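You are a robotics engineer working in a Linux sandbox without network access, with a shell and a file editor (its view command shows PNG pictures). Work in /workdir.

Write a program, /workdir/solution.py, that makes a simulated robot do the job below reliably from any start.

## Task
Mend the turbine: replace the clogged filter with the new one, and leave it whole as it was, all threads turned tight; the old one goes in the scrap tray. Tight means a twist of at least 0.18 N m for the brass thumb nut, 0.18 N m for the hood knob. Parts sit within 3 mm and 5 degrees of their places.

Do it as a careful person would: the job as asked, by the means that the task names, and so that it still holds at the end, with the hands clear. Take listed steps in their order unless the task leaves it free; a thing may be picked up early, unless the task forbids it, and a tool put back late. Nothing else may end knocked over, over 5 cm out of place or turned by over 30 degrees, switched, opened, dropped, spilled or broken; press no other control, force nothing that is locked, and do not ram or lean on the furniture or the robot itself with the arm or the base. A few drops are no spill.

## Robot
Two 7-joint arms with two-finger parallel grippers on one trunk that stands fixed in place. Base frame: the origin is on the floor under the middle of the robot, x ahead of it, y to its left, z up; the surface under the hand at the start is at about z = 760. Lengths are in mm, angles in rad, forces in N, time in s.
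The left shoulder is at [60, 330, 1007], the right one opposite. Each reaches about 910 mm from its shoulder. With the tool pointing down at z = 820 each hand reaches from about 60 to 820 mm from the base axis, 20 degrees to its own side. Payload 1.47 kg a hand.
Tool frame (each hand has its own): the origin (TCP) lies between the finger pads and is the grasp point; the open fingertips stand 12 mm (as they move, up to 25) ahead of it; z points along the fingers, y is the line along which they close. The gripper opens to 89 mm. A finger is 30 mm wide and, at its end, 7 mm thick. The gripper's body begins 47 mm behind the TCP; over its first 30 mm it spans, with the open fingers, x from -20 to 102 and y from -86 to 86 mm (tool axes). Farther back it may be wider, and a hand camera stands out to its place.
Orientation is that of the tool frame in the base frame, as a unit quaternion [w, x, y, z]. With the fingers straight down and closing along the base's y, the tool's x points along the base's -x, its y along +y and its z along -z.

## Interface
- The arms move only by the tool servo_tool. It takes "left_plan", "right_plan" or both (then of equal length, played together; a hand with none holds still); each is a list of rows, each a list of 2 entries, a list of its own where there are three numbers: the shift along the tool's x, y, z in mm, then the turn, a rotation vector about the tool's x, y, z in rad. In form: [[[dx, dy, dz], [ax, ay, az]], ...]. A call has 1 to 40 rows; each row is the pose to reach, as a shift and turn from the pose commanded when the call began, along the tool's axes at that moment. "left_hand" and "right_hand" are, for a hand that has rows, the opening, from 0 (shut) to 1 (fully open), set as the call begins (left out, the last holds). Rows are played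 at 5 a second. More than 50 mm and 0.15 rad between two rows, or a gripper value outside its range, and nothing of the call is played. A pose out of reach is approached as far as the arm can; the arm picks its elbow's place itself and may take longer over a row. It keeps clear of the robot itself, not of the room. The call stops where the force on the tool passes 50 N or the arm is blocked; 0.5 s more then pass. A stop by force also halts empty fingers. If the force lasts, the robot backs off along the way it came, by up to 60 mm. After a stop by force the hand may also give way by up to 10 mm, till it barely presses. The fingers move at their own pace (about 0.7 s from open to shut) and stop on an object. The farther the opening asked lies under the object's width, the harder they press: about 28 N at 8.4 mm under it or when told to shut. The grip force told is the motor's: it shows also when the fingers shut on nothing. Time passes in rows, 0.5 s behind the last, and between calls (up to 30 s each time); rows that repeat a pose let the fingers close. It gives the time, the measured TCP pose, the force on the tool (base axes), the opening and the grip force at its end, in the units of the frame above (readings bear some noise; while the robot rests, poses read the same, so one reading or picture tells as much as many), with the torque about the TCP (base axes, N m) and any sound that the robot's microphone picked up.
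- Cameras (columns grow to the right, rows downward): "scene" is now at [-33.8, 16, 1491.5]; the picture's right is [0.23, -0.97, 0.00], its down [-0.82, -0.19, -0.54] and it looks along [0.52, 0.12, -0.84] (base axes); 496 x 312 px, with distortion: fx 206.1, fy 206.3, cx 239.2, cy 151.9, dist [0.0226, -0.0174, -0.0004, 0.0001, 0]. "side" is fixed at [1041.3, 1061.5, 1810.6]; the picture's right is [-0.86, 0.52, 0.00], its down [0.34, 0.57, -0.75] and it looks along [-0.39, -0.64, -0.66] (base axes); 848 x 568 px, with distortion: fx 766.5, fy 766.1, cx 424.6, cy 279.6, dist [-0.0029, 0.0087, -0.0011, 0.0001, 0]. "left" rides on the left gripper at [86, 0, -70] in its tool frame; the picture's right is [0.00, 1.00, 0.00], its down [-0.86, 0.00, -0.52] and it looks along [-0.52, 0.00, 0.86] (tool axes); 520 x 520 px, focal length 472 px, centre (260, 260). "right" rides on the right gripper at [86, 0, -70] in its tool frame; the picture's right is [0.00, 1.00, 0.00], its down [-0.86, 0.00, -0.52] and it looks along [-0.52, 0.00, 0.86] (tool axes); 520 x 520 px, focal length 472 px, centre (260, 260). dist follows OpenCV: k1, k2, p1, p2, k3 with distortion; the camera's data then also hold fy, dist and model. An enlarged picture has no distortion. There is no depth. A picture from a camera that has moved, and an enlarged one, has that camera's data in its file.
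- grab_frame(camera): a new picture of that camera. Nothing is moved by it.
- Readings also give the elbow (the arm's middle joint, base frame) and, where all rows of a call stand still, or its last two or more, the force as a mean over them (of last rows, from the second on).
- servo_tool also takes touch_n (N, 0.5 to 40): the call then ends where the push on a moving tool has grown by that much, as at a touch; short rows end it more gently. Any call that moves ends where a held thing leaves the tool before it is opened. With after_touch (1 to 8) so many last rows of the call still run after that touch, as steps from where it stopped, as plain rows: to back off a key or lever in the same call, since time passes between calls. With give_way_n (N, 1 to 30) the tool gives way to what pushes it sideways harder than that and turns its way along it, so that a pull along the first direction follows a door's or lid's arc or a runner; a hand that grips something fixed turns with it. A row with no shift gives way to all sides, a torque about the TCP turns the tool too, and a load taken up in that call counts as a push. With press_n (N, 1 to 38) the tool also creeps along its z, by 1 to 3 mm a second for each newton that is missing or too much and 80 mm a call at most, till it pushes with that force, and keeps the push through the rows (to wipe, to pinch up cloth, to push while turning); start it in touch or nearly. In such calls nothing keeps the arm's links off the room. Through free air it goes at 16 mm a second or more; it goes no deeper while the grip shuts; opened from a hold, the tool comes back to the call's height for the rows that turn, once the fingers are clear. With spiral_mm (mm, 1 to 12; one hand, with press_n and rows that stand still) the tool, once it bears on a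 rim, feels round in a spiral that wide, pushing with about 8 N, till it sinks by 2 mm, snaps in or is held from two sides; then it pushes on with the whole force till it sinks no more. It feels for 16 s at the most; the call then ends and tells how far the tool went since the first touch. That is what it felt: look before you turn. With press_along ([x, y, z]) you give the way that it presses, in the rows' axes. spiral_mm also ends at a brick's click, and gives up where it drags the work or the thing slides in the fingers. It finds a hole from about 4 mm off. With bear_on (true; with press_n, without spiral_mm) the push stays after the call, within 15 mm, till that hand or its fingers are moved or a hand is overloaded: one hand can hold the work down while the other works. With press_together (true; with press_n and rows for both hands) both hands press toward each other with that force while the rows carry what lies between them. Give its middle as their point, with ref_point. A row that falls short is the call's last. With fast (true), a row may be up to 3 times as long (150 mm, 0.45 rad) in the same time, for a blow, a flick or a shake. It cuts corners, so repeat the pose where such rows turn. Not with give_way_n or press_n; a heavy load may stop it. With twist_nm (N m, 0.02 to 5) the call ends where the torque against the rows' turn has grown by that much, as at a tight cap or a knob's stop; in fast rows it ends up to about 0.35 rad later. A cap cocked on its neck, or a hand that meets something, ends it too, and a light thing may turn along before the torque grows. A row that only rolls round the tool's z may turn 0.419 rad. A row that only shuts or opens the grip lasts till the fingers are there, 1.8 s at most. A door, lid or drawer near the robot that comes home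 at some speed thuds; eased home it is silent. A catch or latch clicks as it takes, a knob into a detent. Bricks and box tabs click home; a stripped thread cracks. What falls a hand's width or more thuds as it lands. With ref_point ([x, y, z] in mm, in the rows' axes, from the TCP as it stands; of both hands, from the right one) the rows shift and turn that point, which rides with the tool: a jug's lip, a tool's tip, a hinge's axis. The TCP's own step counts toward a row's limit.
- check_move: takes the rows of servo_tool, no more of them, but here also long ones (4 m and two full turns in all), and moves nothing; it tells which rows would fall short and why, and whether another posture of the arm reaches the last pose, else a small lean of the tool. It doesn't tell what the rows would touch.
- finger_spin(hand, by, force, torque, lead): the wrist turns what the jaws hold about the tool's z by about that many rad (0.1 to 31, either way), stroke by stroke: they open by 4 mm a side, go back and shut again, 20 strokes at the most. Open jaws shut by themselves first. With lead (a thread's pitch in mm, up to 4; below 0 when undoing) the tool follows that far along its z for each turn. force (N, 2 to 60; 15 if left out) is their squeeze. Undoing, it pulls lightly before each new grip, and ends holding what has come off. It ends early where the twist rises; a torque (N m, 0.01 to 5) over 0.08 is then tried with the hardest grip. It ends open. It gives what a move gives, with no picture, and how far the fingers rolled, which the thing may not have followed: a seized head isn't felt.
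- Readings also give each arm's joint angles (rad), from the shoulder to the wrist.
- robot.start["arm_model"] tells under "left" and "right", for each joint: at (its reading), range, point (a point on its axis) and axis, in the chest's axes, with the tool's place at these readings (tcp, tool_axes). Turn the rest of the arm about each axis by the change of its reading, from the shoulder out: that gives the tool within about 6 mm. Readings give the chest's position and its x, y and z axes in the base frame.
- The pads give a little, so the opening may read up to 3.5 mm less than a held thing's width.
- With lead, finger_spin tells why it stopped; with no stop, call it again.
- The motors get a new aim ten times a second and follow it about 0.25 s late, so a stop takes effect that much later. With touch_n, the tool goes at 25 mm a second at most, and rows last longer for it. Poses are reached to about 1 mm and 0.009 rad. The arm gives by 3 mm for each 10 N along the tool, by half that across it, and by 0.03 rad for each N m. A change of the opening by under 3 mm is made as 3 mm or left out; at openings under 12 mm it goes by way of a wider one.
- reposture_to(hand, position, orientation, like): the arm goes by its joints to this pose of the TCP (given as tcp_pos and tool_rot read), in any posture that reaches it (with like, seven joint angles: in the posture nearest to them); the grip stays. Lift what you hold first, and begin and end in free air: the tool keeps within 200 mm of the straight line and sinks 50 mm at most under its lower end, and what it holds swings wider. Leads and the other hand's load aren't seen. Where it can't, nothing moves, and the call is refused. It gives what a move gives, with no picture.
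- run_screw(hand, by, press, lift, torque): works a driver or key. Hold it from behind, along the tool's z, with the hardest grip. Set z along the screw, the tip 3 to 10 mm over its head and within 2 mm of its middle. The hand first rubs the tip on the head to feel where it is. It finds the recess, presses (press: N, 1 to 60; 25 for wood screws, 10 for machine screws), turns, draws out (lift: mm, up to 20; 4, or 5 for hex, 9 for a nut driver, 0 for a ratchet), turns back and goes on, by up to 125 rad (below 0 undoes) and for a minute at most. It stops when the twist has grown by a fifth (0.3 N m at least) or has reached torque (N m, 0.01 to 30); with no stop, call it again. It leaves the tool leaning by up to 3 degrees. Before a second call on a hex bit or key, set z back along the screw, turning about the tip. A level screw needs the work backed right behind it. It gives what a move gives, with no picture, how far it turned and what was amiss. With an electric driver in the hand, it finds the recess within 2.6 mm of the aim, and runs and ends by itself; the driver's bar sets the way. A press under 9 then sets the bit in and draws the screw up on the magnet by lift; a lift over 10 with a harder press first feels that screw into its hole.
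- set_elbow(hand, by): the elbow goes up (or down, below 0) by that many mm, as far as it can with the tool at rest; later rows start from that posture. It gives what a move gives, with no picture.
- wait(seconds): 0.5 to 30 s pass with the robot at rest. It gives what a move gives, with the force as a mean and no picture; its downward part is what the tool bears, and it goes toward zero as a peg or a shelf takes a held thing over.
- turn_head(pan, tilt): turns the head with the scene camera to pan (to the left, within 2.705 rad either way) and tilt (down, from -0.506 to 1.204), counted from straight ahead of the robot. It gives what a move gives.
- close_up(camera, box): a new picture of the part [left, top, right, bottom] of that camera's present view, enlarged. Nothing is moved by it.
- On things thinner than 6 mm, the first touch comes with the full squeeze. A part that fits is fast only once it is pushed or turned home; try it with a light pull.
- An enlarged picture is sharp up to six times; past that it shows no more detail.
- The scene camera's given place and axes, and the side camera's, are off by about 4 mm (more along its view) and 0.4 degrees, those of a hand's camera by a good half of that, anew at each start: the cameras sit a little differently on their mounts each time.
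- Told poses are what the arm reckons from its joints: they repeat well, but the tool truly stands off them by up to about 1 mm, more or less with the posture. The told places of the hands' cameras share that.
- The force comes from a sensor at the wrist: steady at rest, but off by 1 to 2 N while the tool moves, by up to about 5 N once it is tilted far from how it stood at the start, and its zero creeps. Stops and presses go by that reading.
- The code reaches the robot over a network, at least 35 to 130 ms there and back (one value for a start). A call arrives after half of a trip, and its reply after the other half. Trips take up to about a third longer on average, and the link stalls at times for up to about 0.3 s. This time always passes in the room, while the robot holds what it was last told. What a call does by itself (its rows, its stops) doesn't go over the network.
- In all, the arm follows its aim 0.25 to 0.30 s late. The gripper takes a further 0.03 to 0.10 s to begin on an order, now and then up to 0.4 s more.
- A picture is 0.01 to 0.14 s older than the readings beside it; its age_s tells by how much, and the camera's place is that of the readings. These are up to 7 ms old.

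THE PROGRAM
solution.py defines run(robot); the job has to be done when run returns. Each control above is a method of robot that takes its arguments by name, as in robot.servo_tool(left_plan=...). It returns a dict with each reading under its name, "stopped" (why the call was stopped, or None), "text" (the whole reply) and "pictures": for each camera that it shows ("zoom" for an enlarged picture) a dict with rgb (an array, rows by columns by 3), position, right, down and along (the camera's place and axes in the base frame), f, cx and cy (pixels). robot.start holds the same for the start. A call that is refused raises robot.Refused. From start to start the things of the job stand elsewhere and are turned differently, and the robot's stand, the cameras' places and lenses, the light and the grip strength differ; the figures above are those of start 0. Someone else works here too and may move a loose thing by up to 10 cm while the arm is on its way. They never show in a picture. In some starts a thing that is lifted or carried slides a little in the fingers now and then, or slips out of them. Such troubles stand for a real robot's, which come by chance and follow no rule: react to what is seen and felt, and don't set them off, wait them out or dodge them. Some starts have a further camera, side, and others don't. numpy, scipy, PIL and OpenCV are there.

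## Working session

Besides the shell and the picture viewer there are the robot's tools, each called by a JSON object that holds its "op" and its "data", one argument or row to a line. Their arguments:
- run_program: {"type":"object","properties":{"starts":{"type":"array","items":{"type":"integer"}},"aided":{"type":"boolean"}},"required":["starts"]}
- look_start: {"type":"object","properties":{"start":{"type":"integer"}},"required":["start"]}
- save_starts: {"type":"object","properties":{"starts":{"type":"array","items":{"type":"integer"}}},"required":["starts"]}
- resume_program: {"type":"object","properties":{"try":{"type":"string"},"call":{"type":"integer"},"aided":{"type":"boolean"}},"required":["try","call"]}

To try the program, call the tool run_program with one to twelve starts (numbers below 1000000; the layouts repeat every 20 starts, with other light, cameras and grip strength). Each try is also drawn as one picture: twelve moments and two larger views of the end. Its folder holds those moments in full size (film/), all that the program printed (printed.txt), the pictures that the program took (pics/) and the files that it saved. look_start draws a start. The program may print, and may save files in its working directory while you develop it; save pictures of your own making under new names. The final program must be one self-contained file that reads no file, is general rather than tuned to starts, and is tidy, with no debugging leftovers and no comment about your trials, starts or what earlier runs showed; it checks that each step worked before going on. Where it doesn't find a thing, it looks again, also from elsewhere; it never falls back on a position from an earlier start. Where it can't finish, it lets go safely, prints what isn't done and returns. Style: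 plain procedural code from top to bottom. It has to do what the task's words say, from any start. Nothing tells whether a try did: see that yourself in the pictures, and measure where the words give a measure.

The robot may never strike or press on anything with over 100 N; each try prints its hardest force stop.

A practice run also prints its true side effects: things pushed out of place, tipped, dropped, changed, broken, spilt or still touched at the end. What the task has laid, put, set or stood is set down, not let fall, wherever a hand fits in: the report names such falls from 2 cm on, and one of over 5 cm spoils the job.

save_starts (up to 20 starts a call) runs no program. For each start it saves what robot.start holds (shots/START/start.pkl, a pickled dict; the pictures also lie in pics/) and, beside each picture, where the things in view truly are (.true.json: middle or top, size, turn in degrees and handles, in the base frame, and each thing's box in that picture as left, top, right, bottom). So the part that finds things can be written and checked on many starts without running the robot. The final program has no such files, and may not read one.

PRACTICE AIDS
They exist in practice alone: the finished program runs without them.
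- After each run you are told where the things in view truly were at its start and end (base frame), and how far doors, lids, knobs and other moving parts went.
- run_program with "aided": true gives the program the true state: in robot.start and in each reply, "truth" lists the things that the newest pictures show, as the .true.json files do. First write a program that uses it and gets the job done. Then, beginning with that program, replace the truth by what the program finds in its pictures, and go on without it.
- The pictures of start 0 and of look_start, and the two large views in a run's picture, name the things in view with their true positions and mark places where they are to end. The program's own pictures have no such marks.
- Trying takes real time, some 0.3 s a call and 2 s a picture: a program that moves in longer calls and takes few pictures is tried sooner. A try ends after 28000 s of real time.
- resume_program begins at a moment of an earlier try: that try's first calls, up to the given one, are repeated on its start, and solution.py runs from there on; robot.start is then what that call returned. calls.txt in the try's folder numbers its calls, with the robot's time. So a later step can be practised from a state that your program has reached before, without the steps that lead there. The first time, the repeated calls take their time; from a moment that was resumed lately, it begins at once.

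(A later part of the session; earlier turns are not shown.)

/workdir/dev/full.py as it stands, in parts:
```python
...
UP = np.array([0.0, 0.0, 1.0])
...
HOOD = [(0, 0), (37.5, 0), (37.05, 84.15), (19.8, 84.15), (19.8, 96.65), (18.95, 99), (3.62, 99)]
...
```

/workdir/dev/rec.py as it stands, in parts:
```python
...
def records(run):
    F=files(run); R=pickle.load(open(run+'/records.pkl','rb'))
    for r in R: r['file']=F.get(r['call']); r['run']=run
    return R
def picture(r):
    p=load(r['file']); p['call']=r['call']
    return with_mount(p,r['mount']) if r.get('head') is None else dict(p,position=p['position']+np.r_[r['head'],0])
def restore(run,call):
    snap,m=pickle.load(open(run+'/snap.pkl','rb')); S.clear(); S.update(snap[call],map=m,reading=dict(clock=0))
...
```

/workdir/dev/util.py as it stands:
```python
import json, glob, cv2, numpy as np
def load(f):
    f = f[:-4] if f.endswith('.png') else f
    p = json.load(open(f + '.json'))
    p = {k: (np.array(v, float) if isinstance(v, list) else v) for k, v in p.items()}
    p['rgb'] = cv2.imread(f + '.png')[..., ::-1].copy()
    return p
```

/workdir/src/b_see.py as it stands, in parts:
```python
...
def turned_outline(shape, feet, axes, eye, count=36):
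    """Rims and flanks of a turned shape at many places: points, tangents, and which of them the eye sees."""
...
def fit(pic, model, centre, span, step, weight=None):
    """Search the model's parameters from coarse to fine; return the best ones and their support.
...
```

View /workdir/v1.png

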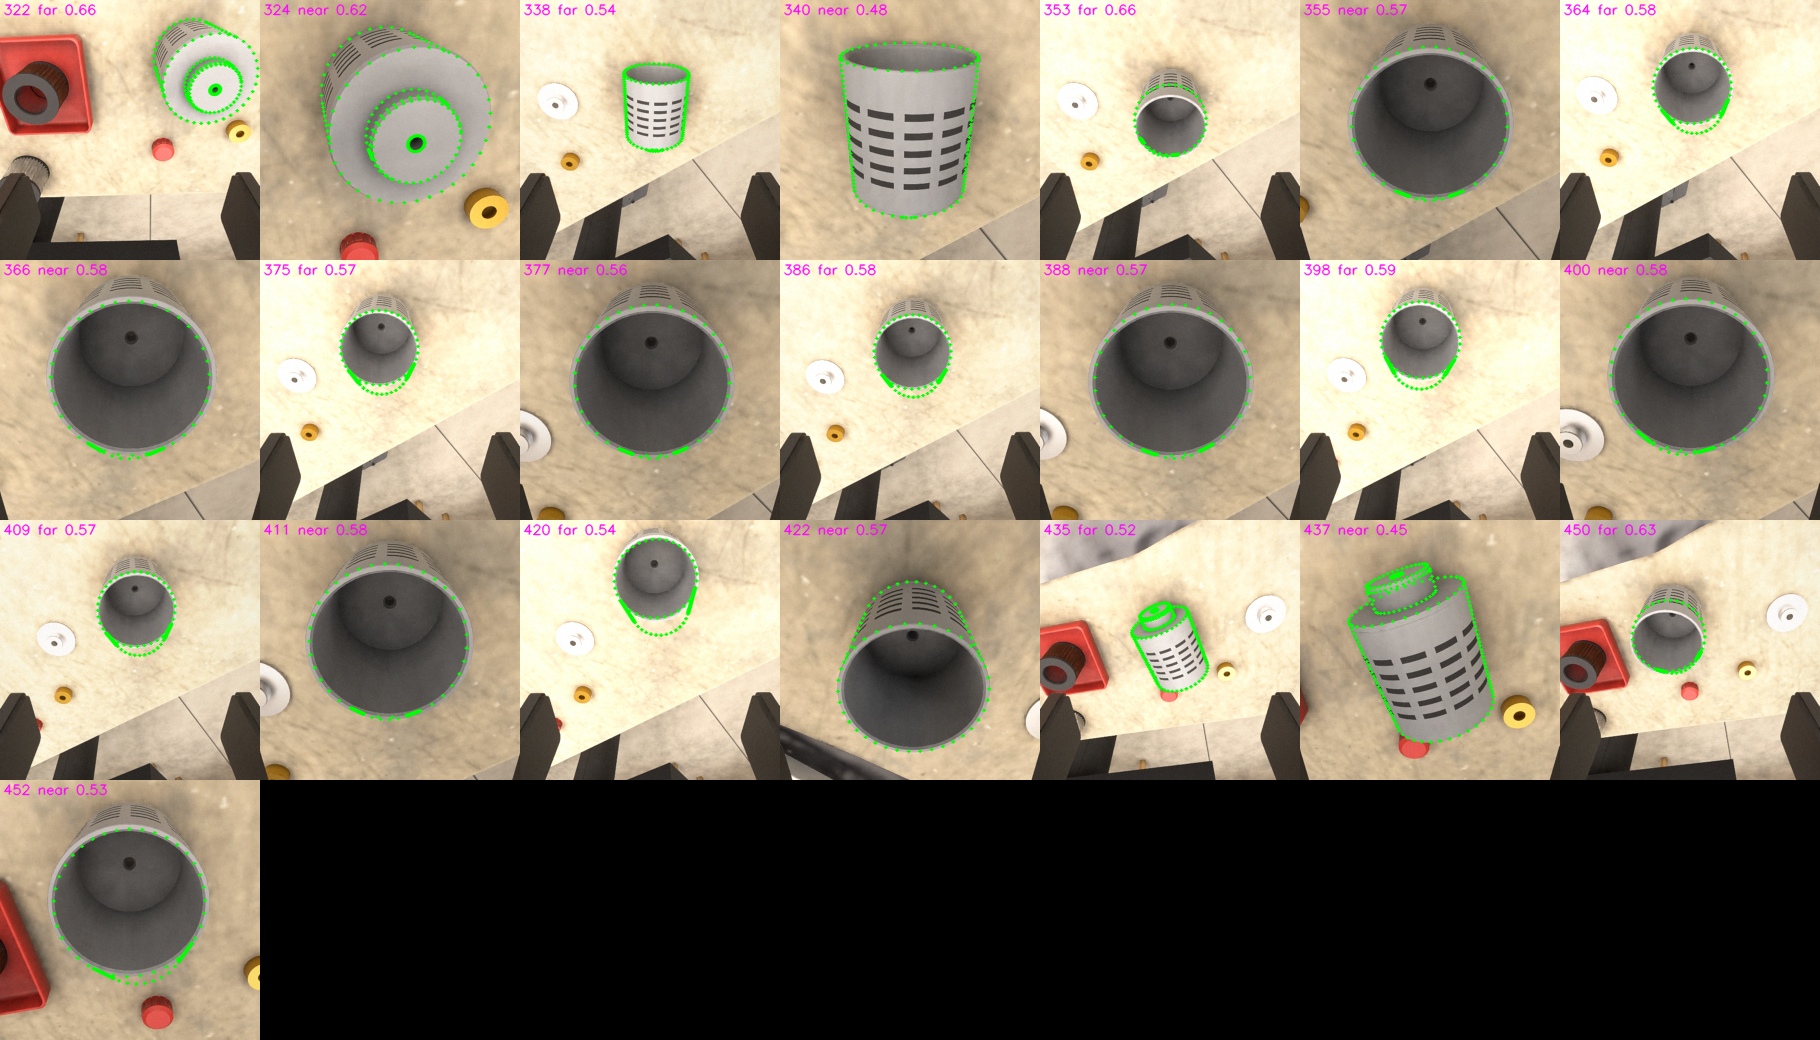

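```bash
cd /workdir; awk '/^#353/,/^#378/' runs/031_start43/log.txt | grep -v "  tilt" | cut -c1-220; grep -n "far new filter\|near new filter" runs/025_start40/log.txt | cut -c1-200
```

```text
#353 1045s far hood pic 353 [ 518.78 -664.19  810.54    2.47    2.5 ] support 0.72 
   #354 1050s servo  [518.2, -664.2, 919.3] j7 -0.09 F [-0.3, -0.7, -0.4] Tz 0.03 w 88.8  
#355 1050s near hood pic 355 [ 518.86 -663.4   810.54    2.47    2.47] support 0.61 
#355 1050s grip pose hood [ 509.59 -656.01  825.81   -0.67   -0.65   -0.82] (array([-7.34, -0.  , 17.88]), np.float64(-1.42)) room 63.07
   #356 1052s servo  [518.4, -664.3, 919.6] j7 -0.09 F [-0.3, -0.6, -0.4] Tz 0.03 w 88.8  
   #357 1055s servo  [509.5, -655.6, 919.3] j7 0.10 F [-0.9, 0.7, -1.8] Tz 0.0 w 88.8  
   #358 1062s servo {'touch_n': 4.0} [510.0, -655.8, 825.3] j7 0.20 F [-1.0, 0.2, -1.7] Tz 0.06 w 88.8  
   #359 1063s servo  [510.0, -655.6, 825.6] j7 0.20 F [-0.8, 0.2, -1.8] Tz 0.05 w 0.0  
#359 1063s SETBACK the fingers did not close on the hood
   #360 1065s servo  [510.0, -655.6, 825.6] j7 0.20 F [-0.8, 0.1, -1.8] Tz 0.05 w 88.8  
   #361 1067s servo {'touch_n': 8.0} [510.1, -656.0, 850.4] j7 0.18 F [-0.9, 0.5, -1.9] Tz 0.01 w 88.8  
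   #362 1068s servo  [510.2, -656.0, 850.5] j7 0.18 F [-1.0, 0.5, -1.9] Tz 0.03 w 88.8  
   #363 1071s servo  [563.8, -695.7, 999.4] j7 -0.03 F [-0.5, -0.9, -0.4] Tz 0.02 w 88.8  
#364 1071s far hood pic 364 [ 540.66 -684.26  810.54    2.47    2.61] support 0.54 
   #365 1076s servo  [540.2, -684.3, 918.9] j7 -0.13 F [-0.6, -1.0, -0.7] Tz 0.03 w 88.8  
#366 1076s near hood pic 366 [ 540.31 -687.23  810.54    2.47    2.67] support 0.56 
#366 1076s grip pose hood [ 529.72 -681.9   825.81   -0.47   -0.47   -0.94] (array([-7.34, -0.  , 17.88]), np.float64(-1.42)) room 68.16
   #367 1078s servo  [540.3, -684.2, 919.7] j7 -0.13 F [-0.5, -1.0, -0.4] Tz 0.02 w 88.8  
   #368 1081s servo  [530.4, -681.9, 919.1] j7 -1.34 F [-0.4, 0.2, -1.8] Tz 0.0 w 88.8  
   #369 1088s servo {'touch_n': 4.0} [530.6, -682.1, 825.7] j7 -1.35 F [-0.3, 0.2, -1.6] Tz 0.0 w 88.8  
   #370 1090s servo  [530.4, -682.1, 825.9] j7 -1.34 F [-0.4, 0.2, -1.9] Tz 0.0 w 0.0  
#370 1090s SETBACK the fingers did not close on the hood
   #371 1091s servo  [530.4, -682.1, 825.9] j7 -1.34 F [-0.4, 0.1, -1.9] Tz 0.02 w 88.8  
   #372 1093s servo {'touch_n': 8.0} [530.0, -682.1, 851.2] j7 -1.33 F [-0.2, 0.1, -1.8] Tz 0.0 w 88.8  
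   #373 1094s servo  [530.0, -682.0, 851.0] j7 -1.33 F [-0.3, 0.2, -1.8] Tz -0.01 w 88.8  
   #374 1098s servo  [584.5, -720.2, 1000.2] j7 -0.01 F [-0.1, -0.9, -0.3] Tz 0.03 w 88.8  
#375 1098s far hood pic 375 [ 572.89 -694.5   810.54    2.47    2.41] support 0.54 
   #376 1103s servo  [572.6, -694.7, 919.0] j7 0.10 F [-0.5, -0.8, -0.2] Tz 0.03 w 88.8  
#377 1103s near hood pic 377 [ 572.8  -695.9   810.54    2.47    2.44] support 0.62 
#377 1103s grip pose hood [ 563.71 -688.28  825.81   -0.7    -0.67   -0.8 ] (array([-7.34,  0.  , 17.88]), np.float64(-1.42)) room 55.62
   #378 1104s servo  [572.6, -694.8, 919.2] j7 0.10 F [-0.5, -0.8, -0.1] Tz 0.03 w 88.8  
   #379 1108s servo  [563.6, -688.4, 919.7] j7 0.35 F [-0.6, 0.4, -2.0] Tz 0.01 w 88.8  
   #380 1115s servo {'touch_n': 4.0} [563.9, -689.0, 826.1] j7 0.42 F [-0.7, 0.8, -2.2] Tz -0.02 w 88.8  
   #381 1116s servo  [563.9, -688.8, 826.4] j7 0.42 F [-0.7, 0.8, -2.0] Tz -0.01 w 70.4  
#381 1116s SETBACK the fingers did not close on the hood
   #382 1117s servo  [563.9, -688.8, 826.4] j7 0.42 F [-0.8, 0.8, -2.2] Tz -0.01 w 88.3  
   #383 1119s servo {'touch_n': 8.0} [564.0, -688.9, 851.2] j7 0.41 F [-0.8, 0.6, -2.1] Tz 0.01 w 88.3  
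   #384 1120s servo  [564.0, -688.9, 851.0] j7 0.41 F [-0.7, 0.6, -2.2] Tz 0.0 w 88.3  
   #385 1123s servo  [596.1, -712.1, 1000.1] j7 0.04 F [-0.4, -0.7, -0.5] Tz 0.03 w 88.3  
#386 1123s far hood pic 386 [ 572.33 -695.2   810.54    2.47    2.44] support 0.59 
   #387 1129s servo  [572.6, -695.2, 919.3] j7 0.14 F [-0.2, -0.9, -0.4] Tz 0.03 w 88.3  
#388 1129s near hood pic 388 [ 572.59 -692.48  810.54    2.47    2.38] support 0.62 
   #389 1130s servo  [572.6, -695.2, 919.3] j7 0.14 F [-0.1, -0.8, -0.4] Tz 0.03 w 88.3  
#389 1130s topple room 31.69
   #390 1134s servo {'touch_n': 3.0} [572.0, -695.2, 948.9] j7 0.13 F [-0.5, -0.6, -0.5] Tz 0.03 w 88.3  
   #391 1137s servo  [574.1, -703.3, 911.2] j7 1.00 F [0.6, -0.8, -0.3] Tz 0.08 w 88.3  
   #392 1143s servo {'touch_n': 3.0} [574.8, -704.1, 864.1] j7 0.96 F [0.9, -1.0, 1.4] Tz 0.1 w 88.8 stopped in row 27 (right hand): the force on the tool changed by as much as was asked; the commanded pose now lies on t
   #393 1145s servo  [574.0, -704.1, 863.8] j7 0.96 F [0.5, -0.9, -1.0] Tz 0.08 w 8.3  
#393 1145s PROBE SETBACK the fingers did not close on the hood
   #394 1146s servo  [574.0, -703.9, 863.7] j7 0.96 F [0.5, -0.9, -0.3] Tz 0.07 w 88.8  
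   #395 1148s servo {'touch_n': 8.0} [574.0, -703.8, 888.6] j7 0.98 F [0.3, -1.1, -0.1] Tz 0.07 w 88.8  
   #396 1149s servo  [574.1, -703.8, 888.4] j7 0.98 F [0.4, -1.2, -0.2] Tz 0.07 w 88.8  
   #397 1152s servo  [595.3, -708.3, 999.6] j7 0.04 F [-0.4, -0.7, -0.5] Tz 0.03 w 88.8  
#398 1152s far hood pic 398 [ 585.49 -687.09  810.54    2.47    2.44] support 0.56 
   #399 1157s servo  [585.0, -687.1, 918.1] j7 0.13 F [-0.5, -1.0, -1.0] Tz 0.02 w 88.8  
#400 1157s near hood pic 400 [ 587.94 -684.99  810.54    2.47    2.34] support 0.61 
#400 1157s grip pose hood [ 579.65 -676.5   825.81   -0.8    -0.75   -0.73] (array([-7.34,  0.  , 17.88]), np.float64(-1.4200000000000002)) room 52.58
   #401 1159s servo  [585.1, -687.2, 918.8] j7 0.13 F [-0.4, -0.9, -0.7] Tz 0.02 w 88.8  
   #402 1162s servo  [579.7, -676.3, 919.2] j7 1.40 F [-0.8, 0.5, -2.2] Tz 0.03 w 88.8  
   #403 1169s servo {'touch_n': 4.0} [579.9, -677.0, 825.5] j7 1.39 F [-0.8, 0.2, -2.1] Tz 0.07 w 88.8  
   #404 1171s servo  [579.6, -677.4, 825.7] j7 1.39 F [-1.0, 0.3, -2.1] Tz 0.05 w 68.8  
#404 1171s SETBACK the fingers did not close on the hood
   #405 1172s servo  [579.6, -677.4, 825.7] j7 1.39 F [-0.9, 0.2, -2.2] Tz 0.06 w 88.8  
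   #406 1174s servo {'touch_n': 8.0} [579.4, -677.0, 850.4] j7 1.40 F [-1.0, 0.3, -2.3] Tz 0.06 w 88.8  
   #407 1174s servo  [579.5, -677.0, 850.3] j7 1.40 F [-0.9, 0.3, -2.3] Tz 0.04 w 88.8  
   #408 1178s servo  [610.7, -700.2, 999.8] j7 0.08 F [-0.3, -1.0, -0.7] Tz 0.02 w 88.8  
#409 1178s far hood pic 409 [ 585.83 -690.62  810.54    2.47    2.55] support 0.56 
   #410 1183s servo  [585.9, -691.4, 919.3] j7 0.09 F [-0.5, -0.8, -0.9] Tz 0.02 w 88.8  
#411 1183s near hood pic 411 [ 586.18 -687.56  810.54    2.47    2.48] support 0.62 
#411 1183s grip pose hood [ 576.85 -680.22  825.81   -0.67   -0.65   -0.83] (array([-7.34, -0.  , 17.88]), np.float64(-1.4200000000000002)) room 51.43
   #412 1185s servo  [586.1, -691.3, 919.6] j7 0.09 F [-0.5, -0.9, -0.6] Tz 0.03 w 88.8  
   #413 1188s servo  [577.5, -679.9, 919.3] j7 0.72 F [-0.8, 0.2, -2.0] Tz 0.05 w 88.8  
   #414 1195s servo {'touch_n': 4.0} [576.9, -680.3, 825.9] j7 0.77 F [-0.5, 0.5, -1.9] Tz -0.02 w 88.8  
   #415 1197s servo  [577.3, -680.1, 826.3] j7 0.77 F [-0.7, 0.5, -2.3] Tz 0.0 w 0.0  
#415 1197s SETBACK the fingers did not close on the hood
   #416 1198s servo  [577.3, -680.2, 826.3] j7 0.77 F [-0.8, 0.6, -2.2] Tz 0.01 w 88.8  
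   #417 1200s servo {'touch_n': 8.0} [576.5, -680.5, 850.7] j7 0.75 F [-0.6, 0.5, -2.3] Tz 0.0 w 88.8  
   #418 1201s servo  [576.8, -680.4, 850.9] j7 0.75 F [-0.5, 0.5, -2.3] Tz -0.02 w 88.8  
   #419 1204s servo  [608.8, -703.2, 1000.6] j7 0.11 F [-0.7, -0.9, -0.5] Tz 0.02 w 88.8  
#420 1204s far hood pic 420 [ 629.87 -723.05  809.5     3.14    0.  ] support 0.57 
   #421 1212s servo  [629.7, -723.1, 918.8] j7 1.84 F [-0.4, -1.1, -0.3] Tz 0.03 w 88.8  
#422 1212s near hood pic 422 [ 629.7  -723.66  809.5     3.14    0.  ] support 0.55 
#422 1212s grip pose hood [ 620.1  -732.36  830.83   -2.4     0.5    -0.56] (array([ 5.06, -0.  , 24.43]), np.float64(2.391592653589793)) room 48.55
   #423 1214s servo  [629.7, -723.1, 919.1] j7 1.84 F [-0.3, -1.1, -0.3] Tz 0.02 w 88.8  
   #424 1216s servo  [620.0, -732.3, 918.9] j7 1.45 F [0.7, -0.9, -0.8] Tz 0.14 w 88.8  
   #425 1223s servo {'touch_n': 4.0} [619.9, -732.8, 830.5] j7 1.36 F [0.9, -0.9, -0.7] Tz 0.16 w 88.8  
   #426 1224s servo  [619.8, -732.8, 831.0] j7 1.36 F [0.6, -0.7, -0.5] Tz 0.14 w 76.0  
   #427 1225s servo  [620.0, -732.6, 849.0] j7 1.38 F [1.0, -1.0, -1.6] Tz 0.16 w 76.0  
   #428 1231s servo  [591.9, -438.9, 835.9] j7 -1.12 F [1.0, 0.0, -2.8] Tz 0.04 w 75.2  
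   #429 1232s servo  [591.7, -437.5, 835.7] j7 -1.13 F [0.8, 0.2, -2.9] Tz 0.01 w 75.2  
   #430 1235s servo {'touch_n': 3.0} [591.9, -437.9, 818.8] j7 -1.14 F [1.0, 0.0, -1.6] Tz 0.02 w 75.2 stopped in row 11 (right hand): the force on the tool changed by as much as was asked; the commanded pose now lies on
#430 1235s set down hood [ 616.11 -433.36  760.  ] dz 1.03 tilt 1.04
   #431 1236s servo  [591.9, -437.9, 818.8] j7 -1.14 F [0.7, 0.2, -1.9] Tz 0.0 w 88.8  
   #432 1238s servo {'touch_n': 8.0} [591.9, -437.8, 843.8] j7 -1.11 F [0.9, 0.3, -2.1] Tz -0.01 w 88.8  
   #433 1238s servo  [592.0, -437.7, 843.8] j7 -1.11 F [0.9, 0.2, -2.2] Tz 0.0 w 88.8  
   #434 1242s servo  [670.2, -442.9, 1000.4] j7 0.19 F [-0.4, -0.7, -0.4] Tz 0.03 w 88.8  
#435 1242s far hood pic 435 [ 603.48 -435.06  810.54    2.47   -3.25] support 0.59 
   #436 1247s servo  [603.2, -434.5, 919.0] j7 0.10 F [-0.5, -0.6, -0.5] Tz 0.04 w 88.8  
#437 1247s near hood pic 437 [ 601.03 -431.21  810.54    2.47   -3.2 ] support 0.54 
#437 1247s grip pose hood [ 589.18 -430.51  825.81   -0.06   -0.06   -1.05] (array([-7.34,  0.  , 17.88]), np.float64(-1.42)) room 40.24
   #438 1249s servo  [603.3, -434.6, 919.2] j7 0.10 F [-0.5, -0.7, -0.5] Tz 0.03 w 88.8  
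   #439 1252s servo  [589.4, -430.8, 918.9] j7 -0.77 F [0.0, 0.0, -1.6] Tz 0.02 w 88.8  
   #440 1259s servo {'touch_n': 4.0} [589.5, -429.9, 826.3] j7 -0.87 F [0.2, -0.1, -1.7] Tz 0.02 w 88.8  
   #441 1261s servo  [589.6, -430.1, 827.2] j7 -0.87 F [0.0, 0.0, 0.6] Tz 0.01 w 76.0  
   #442 1262s servo  [589.3, -430.4, 843.5] j7 -0.85 F [0.1, -0.3, -2.7] Tz 0.04 w 75.5  
   #443 1266s servo  [609.2, -449.5, 848.6] j7 1.13 F [1.1, -0.7, -1.2] Tz 0.16 w 74.4  
   #444 1267s servo  [609.1, -449.5, 848.6] j7 1.13 F [1.1, -0.7, -1.2] Tz 0.16 w 74.4  
   #445 1271s servo {'touch_n': 3.0} [609.4, -449.7, 821.8] j7 1.10 F [1.3, -1.1, 0.0] Tz 0.19 w 74.4 stopped in row 16 (right hand): the force on the tool changed by as much as was asked; the commanded pose now lies on 
#445 1271s set down hood [ 616.11 -433.36  760.  ] dz -8.37 tilt 0.67
   #446 1272s servo  [609.4, -449.7, 821.8] j7 1.10 F [1.3, -1.0, -0.1] Tz 0.2 w 88.8  
   #447 1274s servo {'touch_n': 8.0} [609.3, -449.0, 846.7] j7 1.13 F [1.2, -1.0, -0.4] Tz 0.18 w 88.8  
   #448 1275s servo  [609.3, -448.9, 846.5] j7 1.13 F [1.1, -0.9, -0.5] Tz 0.18 w 88.8  
   #449 1279s servo  [670.4, -443.5, 999.8] j7 0.17 F [-0.5, -1.0, -0.3] Tz 0.03 w 88.8  
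#450 1279s far hood pic 450 [ 615.41 -409.24  810.54    2.47   -3.36] support 0.69 
   #451 1284s servo  [615.2, -409.6, 935.4] j7 0.24 F [-0.4, -0.9, -0.4] Tz 0.03 w 88.8  
#452 1284s near hood pic 452 [ 615.06 -402.5   810.54    2.47    2.68] support 0.53 
#452 1284s grip pose hood [ 604.44 -397.23  825.81   -0.46   -0.47   -0.94] (array([-7.34, -0.  , 17.88]), np.float64(-1.42)) room 18.64
   #453 1286s servo  [615.3, -409.6, 935.6] j7 0.24 F [-0.3, -0.9, -0.3] Tz 0.04 w 88.8  
   #454 1289s servo  [604.5, -397.1, 935.1] j7 2.40 F [-0.2, 0.1, -2.0] Tz 0.0 w 88.8  
   #455 1297s servo {'touch_n': 4.0} [605.2, -397.4, 825.8] j7 2.63 F [-0.4, -0.1, -1.7] Tz 0.04 w 88.8  
   #456 1299s servo  [604.8, -397.4, 826.3] j7 2.64 F [-0.7, 0.1, -1.6] Tz 0.03 w 0.0  
#456 1299s SETBACK the fingers did not close on the hood
   #457 1301s servo  [604.8, -397.5, 826.3] j7 2.64 F [-0.4, 0.0, -1.8] Tz 0.03 w 88.8  
   #458 1302s servo {'touch_n': 8.0} [604.4, -396.9, 850.9] j7 2.61 F [-0.3, -0.1, -1.8] Tz 0.03 w 88.8  
150:#148 641s far new filter pic 148 [506.32  71.15 787.85   1.57   3.25] support 0.5 TRUE [409.0, 217.0, 782.0] tilt 0 z [760.0, 805.0]
156:#151 647s far new filter pic 151 [506.49  71.15 787.85   1.57   3.25] support 0.51 TRUE [409.0, 217.0, 782.0] tilt 0 z [760.0, 805.0]
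161:#154 656s far new filter pic 154 [407.57 216.55 782.5    0.     0.  ] support 0.7 TRUE [409.0, 217.0, 782.0] tilt 0 z [760.0, 805.0]
169:#159 669s near new filter pic 159 [417.7  212.87 787.85   1.57  -0.11] support 0.2 TRUE [469.0, 211.0, 782.0] tilt 0 z [760.0, 805.0]
173:#162 673s far new filter pic 162 [467.25 210.33 782.5    0.     0.  ] support 0.71 TRUE [469.0, 211.0, 782.0] tilt 0 z [760.0, 805.0]
179:#166 682s near new filter pic 166 [467.85 210.48 782.5    0.     0.  ] support 0.64 TRUE [469.0, 211.0, 782.0] tilt 0 z [760.0, 805.0]
```

```bash
cd /workdir; cat > /tmp/m.py <<'E'
import sys; sys.path.insert(0,'/workdir/dev')
from rec import *
full.note=lambda *a: None
run='/workdir/runs/031_start43'
for call in (422,366,388):
    r=[r for r in records(run) if r['call']==call][0]; restore(run,call-1); p=picture(r)
    def model(g): 
        return turned_outline(HOOD,np.c_[g[:,:2],np.full(len(g),859.)],-UP,p['position'])
    x,s=fit(p,model,r['result'][:2],60,4); print(x,s)
    def circle(g):
        a=np.arange(48)*np.pi/24; u=np.stack([np.cos(a),np.sin(a),0*a],-1); t=np.stack([-np.sin(a),np.cos(a),0*a],-1)
        pts=np.c_[np.tile(x,(len(g),1)),859-g[:,1]][:,None]+g[:,:1,None]*u
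        e=p['position']; sh=(859-pts[...,2])/(e[2]-pts[...,2]); q=pts+(e-pts)*sh[...,None]
        return pts,np.broadcast_to(t,pts.shape),np.linalg.norm(q[...,:2]-x,axis=-1)<36.5
    print(' hole',fit(p,circle,(3.6,85),(1,20),(.25,1)),' top',fit(p,circle,(34,80),(3,10),(.5,1)),' rim',fit(p,circle,(35,0),(1,0),(.25,1)))
E
python3 /tmp/m.py
```

```text
[ 629.82 -723.29] 0.5653540978974607
 hole (array([ 4.22, 79.5 ]), np.float64(0.7687128298045147))  top (array([37.38, 79.5 ]), np.float64(0.27674243235889073))  rim (array([35.75,  0.  ]), np.float64(0.6958303974682208))
[ 565.06 -699.11] 0.5711899312185961
 hole (array([ 4.47, 81.  ]), np.float64(0.7316045892422101))  top (array([34.75, 80.25]), np.float64(0.5045016332109227))  rim (array([35.88,  0.  ]), np.float64(0.7447178204446969))
[ 592.09 -711.73] 0.5689453405891586
 hole (array([ 4.35, 80.5 ]), np.float64(0.7420071318003711))  top (array([34.75, 80.  ]), np.float64(0.43847262580837226))  rim (array([35.81,  0.  ]), np.float64(0.7485806139845159))
```

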